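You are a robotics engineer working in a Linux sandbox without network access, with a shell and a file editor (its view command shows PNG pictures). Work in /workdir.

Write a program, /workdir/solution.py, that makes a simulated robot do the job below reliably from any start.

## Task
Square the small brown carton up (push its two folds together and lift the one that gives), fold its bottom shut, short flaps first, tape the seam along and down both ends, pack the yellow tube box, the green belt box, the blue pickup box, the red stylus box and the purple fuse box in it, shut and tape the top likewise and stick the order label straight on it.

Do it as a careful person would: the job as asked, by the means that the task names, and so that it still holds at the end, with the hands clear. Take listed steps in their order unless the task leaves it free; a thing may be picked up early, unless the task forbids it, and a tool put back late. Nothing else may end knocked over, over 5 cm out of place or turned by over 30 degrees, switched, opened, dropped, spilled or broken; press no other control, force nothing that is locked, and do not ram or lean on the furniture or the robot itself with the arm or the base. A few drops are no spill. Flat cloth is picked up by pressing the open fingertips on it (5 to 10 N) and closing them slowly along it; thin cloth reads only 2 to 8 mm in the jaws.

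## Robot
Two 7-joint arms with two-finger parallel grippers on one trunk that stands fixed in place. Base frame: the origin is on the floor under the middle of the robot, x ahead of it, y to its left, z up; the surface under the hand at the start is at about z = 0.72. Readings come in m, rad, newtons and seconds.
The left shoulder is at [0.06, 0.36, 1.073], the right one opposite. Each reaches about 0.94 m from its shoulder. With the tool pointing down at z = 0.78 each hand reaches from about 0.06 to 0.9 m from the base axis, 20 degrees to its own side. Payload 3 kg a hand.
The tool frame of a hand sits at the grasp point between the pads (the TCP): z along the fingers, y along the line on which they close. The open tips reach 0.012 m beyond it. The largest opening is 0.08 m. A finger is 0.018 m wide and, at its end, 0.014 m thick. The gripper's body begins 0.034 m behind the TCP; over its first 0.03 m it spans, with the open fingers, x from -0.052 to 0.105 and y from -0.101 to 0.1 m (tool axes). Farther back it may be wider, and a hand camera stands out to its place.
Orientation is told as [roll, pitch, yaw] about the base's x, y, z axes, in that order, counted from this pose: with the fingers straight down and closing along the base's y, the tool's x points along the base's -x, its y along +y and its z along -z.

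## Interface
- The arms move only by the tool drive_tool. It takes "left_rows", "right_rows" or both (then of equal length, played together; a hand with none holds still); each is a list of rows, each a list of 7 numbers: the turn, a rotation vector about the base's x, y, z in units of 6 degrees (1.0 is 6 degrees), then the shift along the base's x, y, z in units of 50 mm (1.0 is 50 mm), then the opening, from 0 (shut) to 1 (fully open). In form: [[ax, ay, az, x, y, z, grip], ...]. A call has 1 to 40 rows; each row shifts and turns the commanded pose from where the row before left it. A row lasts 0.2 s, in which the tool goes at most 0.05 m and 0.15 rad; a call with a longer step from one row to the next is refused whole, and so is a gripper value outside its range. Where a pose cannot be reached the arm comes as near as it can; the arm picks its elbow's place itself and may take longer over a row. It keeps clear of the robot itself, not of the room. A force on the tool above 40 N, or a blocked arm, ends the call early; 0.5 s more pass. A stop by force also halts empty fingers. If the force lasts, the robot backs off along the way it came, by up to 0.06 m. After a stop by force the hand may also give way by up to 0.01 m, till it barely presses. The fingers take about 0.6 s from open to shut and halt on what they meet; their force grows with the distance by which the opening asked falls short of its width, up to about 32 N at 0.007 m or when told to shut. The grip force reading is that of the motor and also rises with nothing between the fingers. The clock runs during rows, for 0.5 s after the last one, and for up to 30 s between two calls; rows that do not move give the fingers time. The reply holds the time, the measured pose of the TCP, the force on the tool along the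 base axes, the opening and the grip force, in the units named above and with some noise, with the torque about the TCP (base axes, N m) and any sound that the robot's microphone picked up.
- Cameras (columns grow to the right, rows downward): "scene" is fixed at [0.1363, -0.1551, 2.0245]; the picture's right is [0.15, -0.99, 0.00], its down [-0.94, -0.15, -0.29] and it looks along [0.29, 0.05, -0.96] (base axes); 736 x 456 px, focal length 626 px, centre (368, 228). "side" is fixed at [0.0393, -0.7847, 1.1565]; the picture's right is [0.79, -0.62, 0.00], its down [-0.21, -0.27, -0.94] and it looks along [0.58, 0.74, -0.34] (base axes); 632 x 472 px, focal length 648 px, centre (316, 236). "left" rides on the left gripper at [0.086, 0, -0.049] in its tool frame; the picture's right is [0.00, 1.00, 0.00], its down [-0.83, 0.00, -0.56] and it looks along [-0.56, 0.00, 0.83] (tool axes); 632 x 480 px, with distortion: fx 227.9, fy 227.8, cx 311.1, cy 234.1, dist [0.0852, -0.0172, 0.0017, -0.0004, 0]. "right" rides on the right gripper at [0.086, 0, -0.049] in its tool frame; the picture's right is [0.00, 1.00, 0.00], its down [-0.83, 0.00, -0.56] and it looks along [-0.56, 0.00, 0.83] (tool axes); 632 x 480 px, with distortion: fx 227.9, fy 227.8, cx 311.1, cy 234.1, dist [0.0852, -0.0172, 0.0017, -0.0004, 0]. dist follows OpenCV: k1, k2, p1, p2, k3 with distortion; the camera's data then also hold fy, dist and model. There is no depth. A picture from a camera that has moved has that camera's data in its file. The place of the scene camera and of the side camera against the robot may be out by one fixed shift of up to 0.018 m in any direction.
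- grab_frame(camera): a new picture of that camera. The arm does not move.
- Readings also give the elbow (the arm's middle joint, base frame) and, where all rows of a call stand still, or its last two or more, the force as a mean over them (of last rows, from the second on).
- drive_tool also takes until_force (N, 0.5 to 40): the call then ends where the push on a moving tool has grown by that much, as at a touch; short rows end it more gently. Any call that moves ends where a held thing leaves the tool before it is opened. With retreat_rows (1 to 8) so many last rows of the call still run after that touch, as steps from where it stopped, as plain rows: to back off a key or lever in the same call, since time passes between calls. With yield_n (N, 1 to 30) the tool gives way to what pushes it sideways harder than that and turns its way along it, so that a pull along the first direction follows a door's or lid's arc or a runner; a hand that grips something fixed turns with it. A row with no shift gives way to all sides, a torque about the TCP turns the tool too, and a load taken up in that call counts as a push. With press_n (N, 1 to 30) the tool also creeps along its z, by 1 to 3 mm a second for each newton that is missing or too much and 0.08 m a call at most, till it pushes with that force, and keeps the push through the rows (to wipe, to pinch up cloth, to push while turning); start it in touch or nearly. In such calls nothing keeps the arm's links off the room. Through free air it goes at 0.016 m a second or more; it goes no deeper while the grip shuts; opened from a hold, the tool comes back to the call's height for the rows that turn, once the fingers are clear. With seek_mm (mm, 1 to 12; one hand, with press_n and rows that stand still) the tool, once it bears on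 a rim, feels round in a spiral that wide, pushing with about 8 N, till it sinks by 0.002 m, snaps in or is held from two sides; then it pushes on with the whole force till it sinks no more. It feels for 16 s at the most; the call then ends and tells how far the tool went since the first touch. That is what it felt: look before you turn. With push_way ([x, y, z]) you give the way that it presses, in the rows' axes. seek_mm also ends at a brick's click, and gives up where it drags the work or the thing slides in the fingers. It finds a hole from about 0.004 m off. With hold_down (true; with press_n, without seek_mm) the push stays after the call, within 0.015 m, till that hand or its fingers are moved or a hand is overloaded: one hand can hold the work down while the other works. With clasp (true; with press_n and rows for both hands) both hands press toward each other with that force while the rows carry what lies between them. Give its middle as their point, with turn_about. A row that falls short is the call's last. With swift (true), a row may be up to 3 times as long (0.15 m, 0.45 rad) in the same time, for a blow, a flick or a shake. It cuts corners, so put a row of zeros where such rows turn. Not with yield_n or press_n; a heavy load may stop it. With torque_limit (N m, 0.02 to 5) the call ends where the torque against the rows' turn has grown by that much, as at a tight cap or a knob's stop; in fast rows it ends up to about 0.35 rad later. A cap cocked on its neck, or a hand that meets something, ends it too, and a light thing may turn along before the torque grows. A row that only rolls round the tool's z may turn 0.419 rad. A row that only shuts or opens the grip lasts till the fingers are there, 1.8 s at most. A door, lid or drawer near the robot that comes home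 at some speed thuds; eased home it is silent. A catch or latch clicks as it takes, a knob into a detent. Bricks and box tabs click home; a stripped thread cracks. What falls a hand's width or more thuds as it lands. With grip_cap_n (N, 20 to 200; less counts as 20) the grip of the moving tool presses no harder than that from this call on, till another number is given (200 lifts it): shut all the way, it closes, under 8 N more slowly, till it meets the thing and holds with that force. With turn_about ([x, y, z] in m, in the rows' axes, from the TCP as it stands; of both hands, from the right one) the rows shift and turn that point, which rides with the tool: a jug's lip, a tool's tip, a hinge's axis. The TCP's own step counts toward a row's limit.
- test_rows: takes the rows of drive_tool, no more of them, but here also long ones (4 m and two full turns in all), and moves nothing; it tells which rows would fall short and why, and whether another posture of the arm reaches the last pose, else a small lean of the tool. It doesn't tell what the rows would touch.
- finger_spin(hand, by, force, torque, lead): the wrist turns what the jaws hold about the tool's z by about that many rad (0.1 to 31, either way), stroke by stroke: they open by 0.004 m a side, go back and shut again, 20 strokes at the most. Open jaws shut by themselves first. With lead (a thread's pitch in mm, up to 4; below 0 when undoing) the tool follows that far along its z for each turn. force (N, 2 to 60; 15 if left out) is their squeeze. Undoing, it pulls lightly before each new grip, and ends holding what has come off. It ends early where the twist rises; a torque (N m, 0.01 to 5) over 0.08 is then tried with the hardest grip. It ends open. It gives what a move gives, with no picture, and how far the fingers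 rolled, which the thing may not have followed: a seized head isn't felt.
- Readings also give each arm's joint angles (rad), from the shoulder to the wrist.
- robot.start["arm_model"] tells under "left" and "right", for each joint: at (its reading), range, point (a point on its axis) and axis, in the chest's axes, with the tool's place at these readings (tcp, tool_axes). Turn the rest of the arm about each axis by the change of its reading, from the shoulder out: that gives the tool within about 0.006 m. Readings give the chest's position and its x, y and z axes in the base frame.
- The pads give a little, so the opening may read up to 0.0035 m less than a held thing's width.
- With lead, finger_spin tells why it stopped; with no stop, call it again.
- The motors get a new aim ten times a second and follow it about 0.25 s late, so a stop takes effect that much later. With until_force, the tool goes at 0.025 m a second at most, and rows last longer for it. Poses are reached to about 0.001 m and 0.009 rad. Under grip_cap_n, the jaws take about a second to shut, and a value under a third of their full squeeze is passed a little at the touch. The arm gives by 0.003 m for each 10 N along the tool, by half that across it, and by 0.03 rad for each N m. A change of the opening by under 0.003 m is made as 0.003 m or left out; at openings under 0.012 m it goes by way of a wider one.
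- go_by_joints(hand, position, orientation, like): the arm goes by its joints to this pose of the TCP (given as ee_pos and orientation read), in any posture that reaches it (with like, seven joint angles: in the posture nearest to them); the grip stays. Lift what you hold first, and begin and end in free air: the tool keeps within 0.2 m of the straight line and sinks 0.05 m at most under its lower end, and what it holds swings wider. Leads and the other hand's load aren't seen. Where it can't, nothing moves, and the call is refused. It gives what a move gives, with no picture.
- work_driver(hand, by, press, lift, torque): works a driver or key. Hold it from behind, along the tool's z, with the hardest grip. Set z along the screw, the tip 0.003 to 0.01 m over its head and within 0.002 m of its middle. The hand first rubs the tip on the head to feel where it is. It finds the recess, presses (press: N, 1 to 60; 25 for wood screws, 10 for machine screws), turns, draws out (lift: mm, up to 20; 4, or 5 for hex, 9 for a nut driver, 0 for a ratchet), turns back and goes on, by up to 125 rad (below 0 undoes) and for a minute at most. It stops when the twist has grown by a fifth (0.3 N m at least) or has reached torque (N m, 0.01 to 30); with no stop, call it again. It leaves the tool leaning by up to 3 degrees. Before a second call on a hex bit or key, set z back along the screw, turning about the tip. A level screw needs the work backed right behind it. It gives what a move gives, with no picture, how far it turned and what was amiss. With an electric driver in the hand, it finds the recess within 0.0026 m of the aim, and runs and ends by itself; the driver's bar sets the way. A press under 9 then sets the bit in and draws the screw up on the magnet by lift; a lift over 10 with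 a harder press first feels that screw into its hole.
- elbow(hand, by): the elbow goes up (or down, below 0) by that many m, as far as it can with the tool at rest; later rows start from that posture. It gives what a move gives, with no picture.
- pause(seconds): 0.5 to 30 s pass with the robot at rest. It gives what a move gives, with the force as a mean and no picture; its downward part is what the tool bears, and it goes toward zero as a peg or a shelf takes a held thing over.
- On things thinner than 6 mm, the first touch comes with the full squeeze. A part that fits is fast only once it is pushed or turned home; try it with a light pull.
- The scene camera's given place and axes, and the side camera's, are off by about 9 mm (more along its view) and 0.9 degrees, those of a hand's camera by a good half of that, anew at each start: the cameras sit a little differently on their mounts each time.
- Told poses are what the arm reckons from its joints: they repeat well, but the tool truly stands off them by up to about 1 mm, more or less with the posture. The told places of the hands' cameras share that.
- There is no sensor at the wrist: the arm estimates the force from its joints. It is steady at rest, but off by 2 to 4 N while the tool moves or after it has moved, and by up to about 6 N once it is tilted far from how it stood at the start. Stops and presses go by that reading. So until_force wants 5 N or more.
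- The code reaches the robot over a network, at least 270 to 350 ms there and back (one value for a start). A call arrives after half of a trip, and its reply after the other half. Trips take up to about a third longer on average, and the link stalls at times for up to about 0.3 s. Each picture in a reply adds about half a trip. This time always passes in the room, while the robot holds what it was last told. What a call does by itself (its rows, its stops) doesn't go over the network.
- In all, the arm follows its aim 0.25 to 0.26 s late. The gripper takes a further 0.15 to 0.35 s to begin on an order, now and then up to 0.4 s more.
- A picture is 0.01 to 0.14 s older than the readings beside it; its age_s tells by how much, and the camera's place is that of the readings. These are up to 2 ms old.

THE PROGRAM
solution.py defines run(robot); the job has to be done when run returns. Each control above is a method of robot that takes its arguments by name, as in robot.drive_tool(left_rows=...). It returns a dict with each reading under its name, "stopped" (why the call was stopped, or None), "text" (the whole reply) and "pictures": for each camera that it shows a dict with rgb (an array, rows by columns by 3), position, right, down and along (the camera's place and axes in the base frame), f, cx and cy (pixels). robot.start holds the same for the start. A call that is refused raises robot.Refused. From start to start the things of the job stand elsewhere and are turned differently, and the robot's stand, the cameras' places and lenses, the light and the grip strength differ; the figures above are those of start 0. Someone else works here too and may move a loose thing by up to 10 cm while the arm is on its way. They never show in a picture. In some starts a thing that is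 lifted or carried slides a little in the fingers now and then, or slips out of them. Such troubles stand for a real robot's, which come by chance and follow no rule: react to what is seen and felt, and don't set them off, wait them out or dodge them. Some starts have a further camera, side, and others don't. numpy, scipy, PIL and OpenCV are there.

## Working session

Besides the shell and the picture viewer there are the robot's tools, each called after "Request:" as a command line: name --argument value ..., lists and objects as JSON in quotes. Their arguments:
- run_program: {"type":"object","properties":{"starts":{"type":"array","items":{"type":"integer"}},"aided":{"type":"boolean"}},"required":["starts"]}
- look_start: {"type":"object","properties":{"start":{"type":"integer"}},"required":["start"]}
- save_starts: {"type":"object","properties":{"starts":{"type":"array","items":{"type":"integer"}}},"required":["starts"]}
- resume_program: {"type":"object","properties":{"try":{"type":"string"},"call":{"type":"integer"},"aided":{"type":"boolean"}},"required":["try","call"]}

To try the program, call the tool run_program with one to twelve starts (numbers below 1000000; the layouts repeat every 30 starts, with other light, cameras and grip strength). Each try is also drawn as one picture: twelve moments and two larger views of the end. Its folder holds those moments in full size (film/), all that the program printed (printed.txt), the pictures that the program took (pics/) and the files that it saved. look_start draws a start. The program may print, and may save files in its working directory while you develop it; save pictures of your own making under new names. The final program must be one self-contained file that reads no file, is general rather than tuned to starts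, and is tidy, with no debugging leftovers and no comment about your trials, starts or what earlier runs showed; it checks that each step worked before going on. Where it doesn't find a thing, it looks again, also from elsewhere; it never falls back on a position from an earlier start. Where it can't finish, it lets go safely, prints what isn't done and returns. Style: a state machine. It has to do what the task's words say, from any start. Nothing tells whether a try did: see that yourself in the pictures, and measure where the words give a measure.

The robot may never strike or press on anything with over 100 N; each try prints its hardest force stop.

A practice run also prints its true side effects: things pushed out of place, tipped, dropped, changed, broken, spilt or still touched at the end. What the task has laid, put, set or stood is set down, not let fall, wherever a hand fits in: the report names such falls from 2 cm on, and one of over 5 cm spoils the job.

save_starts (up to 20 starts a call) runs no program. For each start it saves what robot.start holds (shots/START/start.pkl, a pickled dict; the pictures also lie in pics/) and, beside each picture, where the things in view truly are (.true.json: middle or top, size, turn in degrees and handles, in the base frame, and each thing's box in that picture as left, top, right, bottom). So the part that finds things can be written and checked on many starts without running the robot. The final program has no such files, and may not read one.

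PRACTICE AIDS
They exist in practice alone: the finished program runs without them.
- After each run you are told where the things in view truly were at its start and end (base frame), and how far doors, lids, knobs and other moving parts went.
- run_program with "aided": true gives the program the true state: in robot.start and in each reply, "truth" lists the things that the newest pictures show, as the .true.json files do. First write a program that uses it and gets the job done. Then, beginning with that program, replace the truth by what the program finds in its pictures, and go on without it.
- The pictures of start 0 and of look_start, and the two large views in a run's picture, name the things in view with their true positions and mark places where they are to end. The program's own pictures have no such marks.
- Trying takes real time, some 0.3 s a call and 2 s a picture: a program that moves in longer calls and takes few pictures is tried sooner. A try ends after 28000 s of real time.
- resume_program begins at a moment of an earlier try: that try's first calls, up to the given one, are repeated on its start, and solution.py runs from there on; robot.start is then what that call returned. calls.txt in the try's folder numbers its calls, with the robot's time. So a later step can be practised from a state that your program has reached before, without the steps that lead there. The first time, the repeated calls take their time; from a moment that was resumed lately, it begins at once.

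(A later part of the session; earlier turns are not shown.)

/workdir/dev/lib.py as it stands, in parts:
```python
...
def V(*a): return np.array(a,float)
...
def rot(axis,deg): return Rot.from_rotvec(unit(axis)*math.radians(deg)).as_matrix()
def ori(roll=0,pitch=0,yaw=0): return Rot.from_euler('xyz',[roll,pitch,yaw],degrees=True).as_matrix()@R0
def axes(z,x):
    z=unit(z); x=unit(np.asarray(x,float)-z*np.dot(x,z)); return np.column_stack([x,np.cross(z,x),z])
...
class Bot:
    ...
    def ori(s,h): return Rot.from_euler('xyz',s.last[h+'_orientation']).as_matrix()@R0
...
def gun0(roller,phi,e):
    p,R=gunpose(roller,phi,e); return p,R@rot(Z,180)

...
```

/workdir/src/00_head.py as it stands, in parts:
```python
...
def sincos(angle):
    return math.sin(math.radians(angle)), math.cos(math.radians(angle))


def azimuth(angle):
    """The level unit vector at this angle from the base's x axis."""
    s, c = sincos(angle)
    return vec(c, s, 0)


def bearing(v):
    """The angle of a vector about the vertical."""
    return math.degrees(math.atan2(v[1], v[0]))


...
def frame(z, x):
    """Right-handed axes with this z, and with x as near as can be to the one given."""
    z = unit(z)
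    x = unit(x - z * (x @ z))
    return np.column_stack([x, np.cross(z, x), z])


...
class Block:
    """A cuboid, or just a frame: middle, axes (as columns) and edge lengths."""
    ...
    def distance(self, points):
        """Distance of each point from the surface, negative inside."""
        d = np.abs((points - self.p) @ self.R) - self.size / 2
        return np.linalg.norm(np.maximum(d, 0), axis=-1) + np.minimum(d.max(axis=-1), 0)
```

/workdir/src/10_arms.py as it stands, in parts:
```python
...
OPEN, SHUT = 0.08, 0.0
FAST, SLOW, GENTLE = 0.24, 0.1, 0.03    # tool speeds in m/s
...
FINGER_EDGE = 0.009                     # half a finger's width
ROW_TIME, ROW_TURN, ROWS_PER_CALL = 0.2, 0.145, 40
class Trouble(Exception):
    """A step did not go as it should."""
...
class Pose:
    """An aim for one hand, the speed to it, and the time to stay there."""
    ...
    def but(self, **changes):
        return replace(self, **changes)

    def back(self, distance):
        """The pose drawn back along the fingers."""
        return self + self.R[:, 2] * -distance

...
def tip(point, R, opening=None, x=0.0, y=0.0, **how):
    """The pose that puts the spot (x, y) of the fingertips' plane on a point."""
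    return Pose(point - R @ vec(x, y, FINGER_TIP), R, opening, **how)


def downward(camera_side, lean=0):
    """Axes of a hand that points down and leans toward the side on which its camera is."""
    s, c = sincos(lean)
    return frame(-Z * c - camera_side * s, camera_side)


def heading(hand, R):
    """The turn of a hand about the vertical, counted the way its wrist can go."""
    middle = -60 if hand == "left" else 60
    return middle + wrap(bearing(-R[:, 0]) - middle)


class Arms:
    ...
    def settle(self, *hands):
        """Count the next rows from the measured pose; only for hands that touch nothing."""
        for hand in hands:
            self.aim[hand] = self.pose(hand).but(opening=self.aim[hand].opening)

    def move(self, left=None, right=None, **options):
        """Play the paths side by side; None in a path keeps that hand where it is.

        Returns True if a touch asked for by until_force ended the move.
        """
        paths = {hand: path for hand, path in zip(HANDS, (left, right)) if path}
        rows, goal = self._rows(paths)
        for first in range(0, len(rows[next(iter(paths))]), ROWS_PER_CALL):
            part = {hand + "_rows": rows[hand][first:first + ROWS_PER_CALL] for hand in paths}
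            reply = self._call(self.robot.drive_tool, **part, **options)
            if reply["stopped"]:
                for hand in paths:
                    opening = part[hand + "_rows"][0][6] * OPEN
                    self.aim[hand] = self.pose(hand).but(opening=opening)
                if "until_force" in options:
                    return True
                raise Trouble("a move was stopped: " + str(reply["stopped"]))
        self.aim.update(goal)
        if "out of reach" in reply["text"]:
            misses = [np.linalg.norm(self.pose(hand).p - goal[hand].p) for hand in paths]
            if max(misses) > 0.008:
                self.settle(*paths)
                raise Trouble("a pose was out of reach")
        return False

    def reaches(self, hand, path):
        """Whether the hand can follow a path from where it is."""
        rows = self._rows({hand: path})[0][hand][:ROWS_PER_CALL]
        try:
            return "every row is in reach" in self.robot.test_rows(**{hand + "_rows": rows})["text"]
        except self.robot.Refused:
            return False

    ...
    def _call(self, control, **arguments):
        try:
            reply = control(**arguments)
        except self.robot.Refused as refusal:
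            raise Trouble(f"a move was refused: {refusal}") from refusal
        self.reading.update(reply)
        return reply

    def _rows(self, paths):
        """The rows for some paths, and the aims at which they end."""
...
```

```bash
cd /workdir/src && python3 - <<'E'
s=open('10_arms.py').read()
old=s[s.index("        paths = {hand: path for hand, path in zip"):s.index("    def reaches(")]
new='''        paths = {hand: path for hand, path in zip(HANDS, (left, right)) if path}
        rows, goal = self._rows(paths)
        for first in range(0, len(rows[next(iter(paths))]), ROWS_PER_CALL):
            last = first + ROWS_PER_CALL
            part = {hand + "_rows": rows[hand][first:last] for hand in paths}
            reply = self._call(self.robot.drive_tool, **part, **options)
            missed = "out of reach" in reply["text"] and any(
                np.linalg.norm(self.aim[hand].p + np.sum(rows[hand][:last], axis=0)[3:6] * 0.05
                               - self.pose(hand).p) > 0.008 for hand in paths)
            if reply["stopped"] or missed:
                for hand in paths:
                    squeezing = self.reading[hand + "_grasp_force"] > 5
                    self.aim[hand].opening = SHUT if squeezing else self.width(hand)
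                self.settle(*paths)
                if "until_force" in options and "as was asked" in str(reply["stopped"]):
                    return True
                raise Trouble(reply["stopped"] or "a pose was out of reach")
        self.aim.update(goal)
        return False

'''
s=s.replace(old,new)
open('10_arms.py','w').write(s)
E
cat > 20_things.py <<'E'
# -------------------------------------------------------------------------------------- things

LENGTH, WIDTH, HEIGHT = 0.2, 0.135, 0.086   # of the carton, between its creases
CARD, FLAP = 0.0035, 0.068
LONG_HINGE, SHORT_HINGE = 0.069, 0.102      # the flaps' hinges, from the carton's middle
SHORT_DROP = 0.004                          # the short flaps hinge lower than the long ones

# How the carton's own axes (across the seam, along it, toward the end in work) lie at yaw 0.
POSTURES = {"lying": rot(Y, -90), "inverted": np.eye(3), "on end": rot(X, -90),
            "upright": np.eye(3)}


@dataclass
class Carton:
    """The carton as last seen. Flat, it is a lying carton with a skew of nearly 90 degrees.

    The flaps are those of the end in work, in the order near, far, left, right: 0 is straight
    up, 90 shut and -90 spread outward.
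    """
    posture: str
    x: float
    y: float
    yaw: float
    skew: float = 0.0
    flaps: tuple = (0.0, 0.0, 0.0, 0.0)

    @property
    def R(self):
        return rot(Z, self.yaw) @ POSTURES[self.posture]

    @property
    def middle(self):
        above_board = {"lying": CARD + WIDTH / 2 * sincos(self.skew)[1],
                       "inverted": FLAP + HEIGHT / 2 + 0.0005,
                       "on end": LENGTH / 2 + CARD + 0.0005,
                       "upright": HEIGHT / 2 + 0.002}[self.posture]
        return vec(self.x, self.y, BOARD_TOP + above_board)

    @property
    def left(self):
        return azimuth(self.yaw + (90 if self.posture == "lying" else 0))

    @property
    def near(self):
        return np.cross(Z, self.left)

    @property
    def rim(self):
        """Height of the long flaps' hinges while the carton stands."""
        return self.middle[2] + HEIGHT / 2

    def point(self, left=0.0, near=0.0, up=0.0):
        """A point counted from the middle of the rim."""
        return vec(self.x, self.y, self.rim + up) + self.left * left + self.near * near

    def panels(self):
        """Walls and flaps, as blocks."""
        s, c = sincos(self.skew)
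        slant, middle, R = vec(c, -s, 0), self.middle, self.R
        below = 0.0 if self.posture in ("lying", "inverted") else 90.0
        blocks = []
        for k, angle in enumerate(self.flaps):
            side = 1 - 2 * (k % 2)
            if k < 2:
                crease, outward = Y * LENGTH / 2, np.cross(Z, slant)
                span, half_height = WIDTH, HEIGHT / 2 - SHORT_DROP
            else:
                crease, outward, span, half_height = slant * WIDTH / 2, X, LENGTH, HEIGHT / 2
            outward = outward * side
            wall, along = crease * side + outward * CARD / 2, np.cross(Z, outward)
            blocks.append(Block(middle + R @ wall, R @ frame(Z, along),
                                vec(span + CARD, CARD, 2 * half_height)))
            for end, bend in ((1, angle), (-1, below)):
                s, c = sincos(bend)
                way = Z * end * c - outward * s
                centre = wall + Z * end * half_height + way * FLAP / 2
                blocks.append(Block(middle + R @ centre, R @ frame(way, along),
                                    vec(span - CARD, CARD, FLAP)))
        return blocks


@dataclass
class Item:
    """A box to pack and its place in the carton."""
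    size: tuple         # along the seam, across it and upward when packed
    near: float         # its middle, along the seam
    left: float         # and across it
    base: float = 0.0   # height of the box that it lies on


ITEMS = {
    "yellow tube box": Item((0.085, 0.034, 0.034), -0.050, 0.008),
    "green belt box": Item((0.075, 0.045, 0.022), -0.050, 0.008, base=0.034),
    "blue pickup box": Item((0.048, 0.048, 0.034), 0.057, 0.004),
    "red stylus box": Item((0.030, 0.036, 0.026), 0.012, -0.012),
    "purple fuse box": Item((0.055, 0.030, 0.022), 0.057, 0.004, base=0.034),
}
BOARD_SIZE = vec(0.33, 0.78, BOARD_TOP - TABLE_TOP)


def furniture(board):
    """The fixed things that a hand has to keep off, given the frame of the board's top."""
    return [Block(board.point(0, 0, -0.005), board.R, BOARD_SIZE),
            Block(board.point(0.2, 0, -0.03), board.R, vec(0.84, 1.3, 0.04)),            # table
            Block(board.point(0.101, -0.208, 0.0375), board.R, vec(0.118, 0.12, 0.075)),  # feeder
            Block(board.point(0.275, 0, 0.121), board.R @ rot(Y, 35), vec(0.012, 0.42, 0.32))]


E
cat > 40_grasps.py <<'E'
# -------------------------------------------------------------------------------------- grasps

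LEFT_SHOULDER = vec(0.06, 0.36, 1.073)
SPARE_OPENING = 0.018


def surface_points(middle, size, spacing=0.012):
    """Points all over a block that lies along the axes."""
    grids = [np.linspace(-s / 2, s / 2, max(2, int(s / spacing) + 1)) for s in size]
    points = np.array(list(itertools.product(*grids)))
    return points[np.isclose(np.abs(points), np.divide(size, 2)).any(axis=1)] + middle


HAND_POINTS = np.vstack([
    surface_points((0, 0, -0.05), (0.042, 0.204, 0.032)),
    surface_points((0, 0, -0.1), (0.06, 0.204, 0.068), 0.02),
    surface_points((-0.041, 0, -0.062), (0.022, 0.04, 0.048)),
    surface_points((0.093, 0, -0.06), (0.036, 0.036, 0.036)),
    surface_points((0, 0, -0.2), (0.1, 0.1, 0.14), 0.03)])
FINGER_POINTS = np.vstack([surface_points((0, 0.007, 0), (0.018, 0.014, 0.024), 0.007),
                           surface_points((0, 0.0135, -0.023), (0.018, 0.027, 0.022), 0.009)])


def clearance(pose, obstacles):
    """How far the hand stays from the obstacles, at a pose and on its way there and away."""
    finger = FINGER_POINTS + Y * pose.opening / 2
    points = np.vstack([HAND_POINTS, finger, finger * vec(1, -1, 1)]) @ pose.R.T
    places = (pose, pose.back(0.025), pose.back(0.06), pose + Z * 0.03)
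    points = np.vstack([points + place.p for place in places])
    return min(block.distance(points).min() for block in obstacles)


def stretch(pose):
    """How far from the shoulder the left wrist has to be for a pose."""
    wrist = pose.back(0.207).p - LEFT_SHOULDER
    along = wrist @ pose.R[:, 2]
    return math.hypot(along, np.linalg.norm(wrist - along * pose.R[:, 2]) - 0.088)


def effort(pose, obstacles):
    """How awkward a pose is for the left hand, or None if it cannot be taken."""
    if max(stretch(pose), stretch(pose + Z * 0.1)) > 0.705:
        return None
    twist = abs(heading("left", pose.R) + 60 - bearing(pose.p - LEFT_SHOULDER))
    room = clearance(pose, obstacles)
    if twist > 150 or room < 0.002:
        return None
    return twist / 180 + max(0, stretch(pose) - 0.66) * 20 + max(0, 0.008 - room) * 200


def topside(box):
    """The same box with its axes renamed so that z points upward."""
    up = int(np.argmax(np.abs(box.R[2])))
    order = [(up + 1) % 3, (up + 2) % 3, up]
    flip = np.sign(box.R[2, up])
    return Block(box.p, box.R[:, order] * vec(flip, 1, flip), box.size[order])


@dataclass
class Grip:
    """A way to hold a box, told in the box's own axes so that it holds wherever the box is."""
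    quarter_turns: int
    depth: float
    offset: float = 0.0     # of the fingers from the box's middle, toward the camera
    pitch: float = 0.0
    roll: float = 0.0

    def width(self, box):
        return box.size[1 - self.quarter_turns % 2]

    def pose(self, box):
        R = box.R @ downward(azimuth(90 * self.quarter_turns))
        point = box.point(0, 0, box.size[2] / 2 - self.depth) + R[:, 0] * self.offset
        R = R @ rot(Y, self.pitch) @ rot(X, self.roll)
        return tip(point, R, self.width(box) + SPARE_OPENING)


def packing_reach(item):
    """Where along the seam the hand goes for an item, clear of both standing short flaps."""
    return math.copysign(np.clip(abs(item.near), 0.017, 0.043), item.near)


def packing_grips(box, item):
    """The grips with which a box can go straight into its place."""
    if abs(box.size[2] - item.size[2]) > 0.002:
        return []
    depth = 0.012 if item.base else 0.007 + (item.size[2] - 0.026) / 2
    offset = abs(item.near) - abs(packing_reach(item))
    grips = [Grip(k, depth, offset) for k in range(4)]
    return [grip for grip in grips if abs(grip.width(box) - item.size[1]) < 0.002]


def moving_grips(box):
    """All grips with which a box can be put somewhere else."""
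    grips = []
    for k, pitch, roll in itertools.product(range(4), (0, -18, 18, -35, 35), (0, -10, 10, -20, 20)):
        grip = Grip(k, 0.0, 0.0, pitch, roll)
        grip.depth = (0.008 if roll else 0.012) + grip.width(box) / 2 * abs(sincos(roll)[0])
        if grip.width(box) < OPEN - SPARE_OPENING:
            grips.append(grip)
    return grips


def ranked(grips, box, obstacles):
    """The grips that the left hand can take, the easiest first."""
    costs = [(effort(grip.pose(box), obstacles), grip) for grip in grips]
    costs = [(cost + abs(grip.pitch) / 40 + abs(grip.roll) / 12, grip)
             for cost, grip in costs if cost is not None]
    return [grip for _, grip in sorted(costs, key=lambda pair: pair[0])]


E
cat > 50_paths.py <<'E'
# --------------------------------------------------------------------------------------- paths

def lookout(carton, side, distance=0.15):
    """The pose from which the hand on one side (1 left, -1 right) sees the whole carton."""
    point = carton.point(side * distance)
    point[2] = max(0.98, 2 * carton.middle[2] - BOARD_TOP + (0.135 if carton.posture == "inverted"
                                                             else 0.2))
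    return Pose(point, downward(carton.left * side, 20 + (distance - 0.15) * 60), OPEN)


def carried(pose, start, end, R=np.eye(3), **how):
    """The pose of a hand that has taken a point of what it holds elsewhere and turned it by R."""
    return Pose(end + R @ (pose.p - start), R @ pose.R, **how)


def squaring_paths(carton):
    """Both hands push the folds together, the right one lifts its fold and bends it past square.

    Card springs back, so the fold is held well beyond the square for a while.
    """
    Q, begin = rot(Z, carton.yaw), max(2.0, 90 - carton.skew)
    fold = vec(carton.x, carton.y, BOARD_TOP) - Q @ Y * (LENGTH + WIDTH * sincos(begin)[1]) / 2

    def squeeze(angle):
        return np.interp(angle, [2, 5, 10, 20, 40], [0.0105, 0.0105, 0.007, 0.004, 0.002])

    def pusher(angle, push):
        lean = np.interp(angle, [18, 70], [0, 38])
        s, c = sincos(lean)
        y = LENGTH + WIDTH * sincos(angle)[1] + min(0.018 * c, 0.004 * c / max(s, 1e-6)) - push
        return tip(fold + Q @ vec(0, y, 0.002), Q @ downward(-Y, -lean), SHUT, x=-FINGER_EDGE)

    def pad(y, z, roll):
        R = Q @ rot(X, roll) @ downward(-X)
        return tip(fold + Q @ vec(-0.015, y, CARD + z), R, OPEN, y=-OPEN / 2)

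    def lifter(angle, push):
        y = push - np.interp(angle, [2, 70], [0, 0.002])
        return pad(y, WIDTH * sincos(angle)[0] - 0.0017, 12)

    def bender(angle, up):
        s, c = sincos(angle)
        return pad(WIDTH * (sincos(max(73, begin + 3))[1] - c), WIDTH * s + up, 3)

    left, right = ([pose + Z * 0.1, pose + Z * 0.012, pose.but(speed=0.02)]
                   for pose in (pusher(begin, -0.005), lifter(begin, -0.005)))
    for angle in [begin] + [a for a in (5, 8, 12, 16, 20, 30, 40, 50, 60, 70) if a > begin]:
        speed = GENTLE if angle <= max(20, begin) else 0.06
        left.append(pusher(angle, squeeze(angle)).but(speed=speed, wait=0.4 * (angle == begin)))
        right.append(lifter(angle, squeeze(angle)).but(speed=speed))
    last, first = left[-1].but(wait=0), max(76, begin + 6)
    left += [None, last + Q @ vec(0, 0.012, 0.01), last + Q @ vec(0, 0.03, 0.04),
             last + Q @ vec(0, 0.06, 0.09), last + Q @ vec(0, 0.08, 0.16)]
    right += [bender(first, -0.006).but(speed=0.02, wait=0.2),
              bender(first + 4, -0.006).but(speed=0.08), bender(92, -0.006).but(speed=0.08)]
    right += [bender(angle, up).but(speed=SLOW, wait=4.0 * (angle == 135)) for angle, up in (
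        (102, -0.005), (112, -0.004), (124, -0.003), (135, -0.002), (125, 0.002), (110, 0.004),
        (100, 0.008), (90, 0.02), (85, 0.05))]
    return left, right


def short_flap_path(carton, end, peak, hold):
    """The left fingertips drag a short flap (end 1 near, -1 far) in by its edge and past level."""
    along = azimuth(carton.yaw - carton.skew)
    inward = -end * np.cross(Z, along)
    hinge = carton.point(0, end * SHORT_HINGE, -SHORT_DROP) + along * 0.03
    begin = carton.flaps[(1 - end) // 2]

    def at(reach, up, **how):
        return tip(hinge + inward * reach + Z * up, downward(along, -12), SHUT, **how)

    def arc(angle, **how):
        s, c = sincos(angle)
        if angle > 90:
            return at(0.048 * s + 0.014, 0.048 * c + 0.002, **how)
        press = np.interp(angle, [40, 70], [0.003, 0])
        return at(FLAP * s - 0.006, FLAP * c + 0.002 - press, **how)

    path = [arc(begin) + Z * 0.04, arc(begin) + Z * 0.011, arc(begin, speed=GENTLE)]
    path += [arc(angle, speed=0.09) for angle in range(-15, 106, 15) if begin + 5 < angle < peak]
    return path + [arc(peak, speed=0.09, wait=hold), arc(100, speed=SLOW), arc(90, speed=SLOW),
                   at(0.058, 0.03, speed=0.15), at(0.058, 0.105)]


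def long_flap_push(carton, side, angle, near, radius=0.056, gap=0.0, speed=SLOW, lean=None):
    """The pose in which a hand leans on the outside of a long flap that stands at this angle."""
    outward, (s, c) = carton.left * side, sincos(angle)
    lean = lean or np.interp(angle, [0, 45], [35, 42])
    way, normal, R = Z * c - outward * s, outward * c + Z * s, downward(outward, lean)
    hinge = carton.point(side * LONG_HINGE, near)
    if angle < -lean:       # the flap's edge rests on the side of the fingers
        point = hinge + way * FLAP + normal * 0.002 + outward * gap + R[:, 2] * (FLAP - radius)
        return tip(point, R, 0.028, x=-FINGER_EDGE, speed=speed)
    edge = -FINGER_EDGE if angle < 90 - lean else FINGER_EDGE
    return tip(hinge + way * radius + normal * (0.002 + gap), R, 0.028, x=edge, speed=speed)


def long_flap_path(carton, side, end, near):
    """A hand comes in behind a long flap and sweeps it up to an angle; near(angle) tells where."""
    begin = max(-100, carton.flaps[2 + (1 - side) // 2] - 22)
    start = long_flap_push(carton, side, begin, near(begin), gap=0.012 if begin < -50 else 0.004)
    angles = [a for a in (-100, -85, -70, -55, -36, -20, 0, 20, 40) if begin <= a < end] + [end]
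    return ([(start + carton.left * side * 0.03 + Z * 0.1).but(speed=FAST),
             (start + carton.left * side * 0.015 + Z * 0.04).but(speed=0.15), start.but(speed=0.08)]
            + [long_flap_push(carton, side, angle, near(angle)) for angle in angles])


def seam_pin(carton, angle, up=0.0, **how):
    """The left hand with one finger on the left long flap; at 90 degrees it pins both flaps."""
    s, c = sincos(angle)
    opening = np.interp(angle, [0, 60], [OPEN, 0.048])
    point = carton.point(LONG_HINGE - 0.045 * s + 0.002 * c - opening / 2, 0.078,
                         0.045 * c + 0.002 * s + up)
    return tip(point, downward(carton.near, 10), opening, x=FINGER_EDGE, **how)


def spreading_path(carton, side):
    """A hand reaches into the carton and bends a long flap far outward, so that it stays level."""
    outward = carton.left * side

    def at(angle, gap=0.0, up=0.0, **how):
        s, c = sincos(angle)
        lean = np.interp(angle, [10, 70], [25, 10])
        radius = np.interp(angle, [0, 45], [0.053, 0.045])
        point = (carton.point(side * LONG_HINGE, 0.02, up) + radius * (outward * s + Z * c)
                 + (0.002 + gap) * (Z * s - outward * c))
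        edge = FINGER_EDGE if angle < 90 + lean else -FINGER_EDGE
        return tip(point, downward(outward, lean), SHUT, x=edge, **how)

    begin = min(0, -carton.flaps[2 + (1 - side) // 2])
    return ([at(0, -0.06, 0.1), at(begin, 0.016, 0.05), at(begin, 0.016, speed=SLOW)]
            + [at(angle, speed=0.09) for angle in (begin, 15, 30, 45, 60, 80, 99, 101, 120, 135)]
            + [at(147, speed=0.09, wait=4.0), at(120, speed=0.15), at(101, speed=0.15),
               at(99, 0.01, speed=0.15), at(99, 0.04, speed=0.15), at(99, 0.04, 0.1)])


ROLLER = vec(0.179, 0.0345, 0.015)      # the axle of the gun's roller, in the tool's axes


def gun_pose(carton, near, up, slope, speed=0.05, wait=0.0):
    """The right hand with the gun's roller at a place over the seam and its handle at a slope."""
    s, c = sincos(slope)
    R = frame(carton.left, -(carton.near * c + Z * s))
    return Pose(carton.point(0, near, up + 0.002) - R @ ROLLER, R, None, speed, wait)


E
cd /workdir && cat > /tmp/a.py <<'E'
from lib import *
p,R=gun0(V(0,0,0),105,80); print(R.T@(-p))
print(np.allclose(hand(-Y,-20),rot(X,-20)@ori(yaw=90)), np.allclose(hand(-X),ori()))
print(np.round(rot(Y,-90),2), np.round(rot(X,-90),2))
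E
./k /tmp/a.py
```

```text
[0.179  0.0345 0.015 ]
True True
[[ 0.  0. -1.]
 [ 0.  1.  0.]
 [ 1.  0.  0.]] [[ 1.  0.  0.]
 [ 0.  0.  1.]
 [ 0. -1.  0.]]
```

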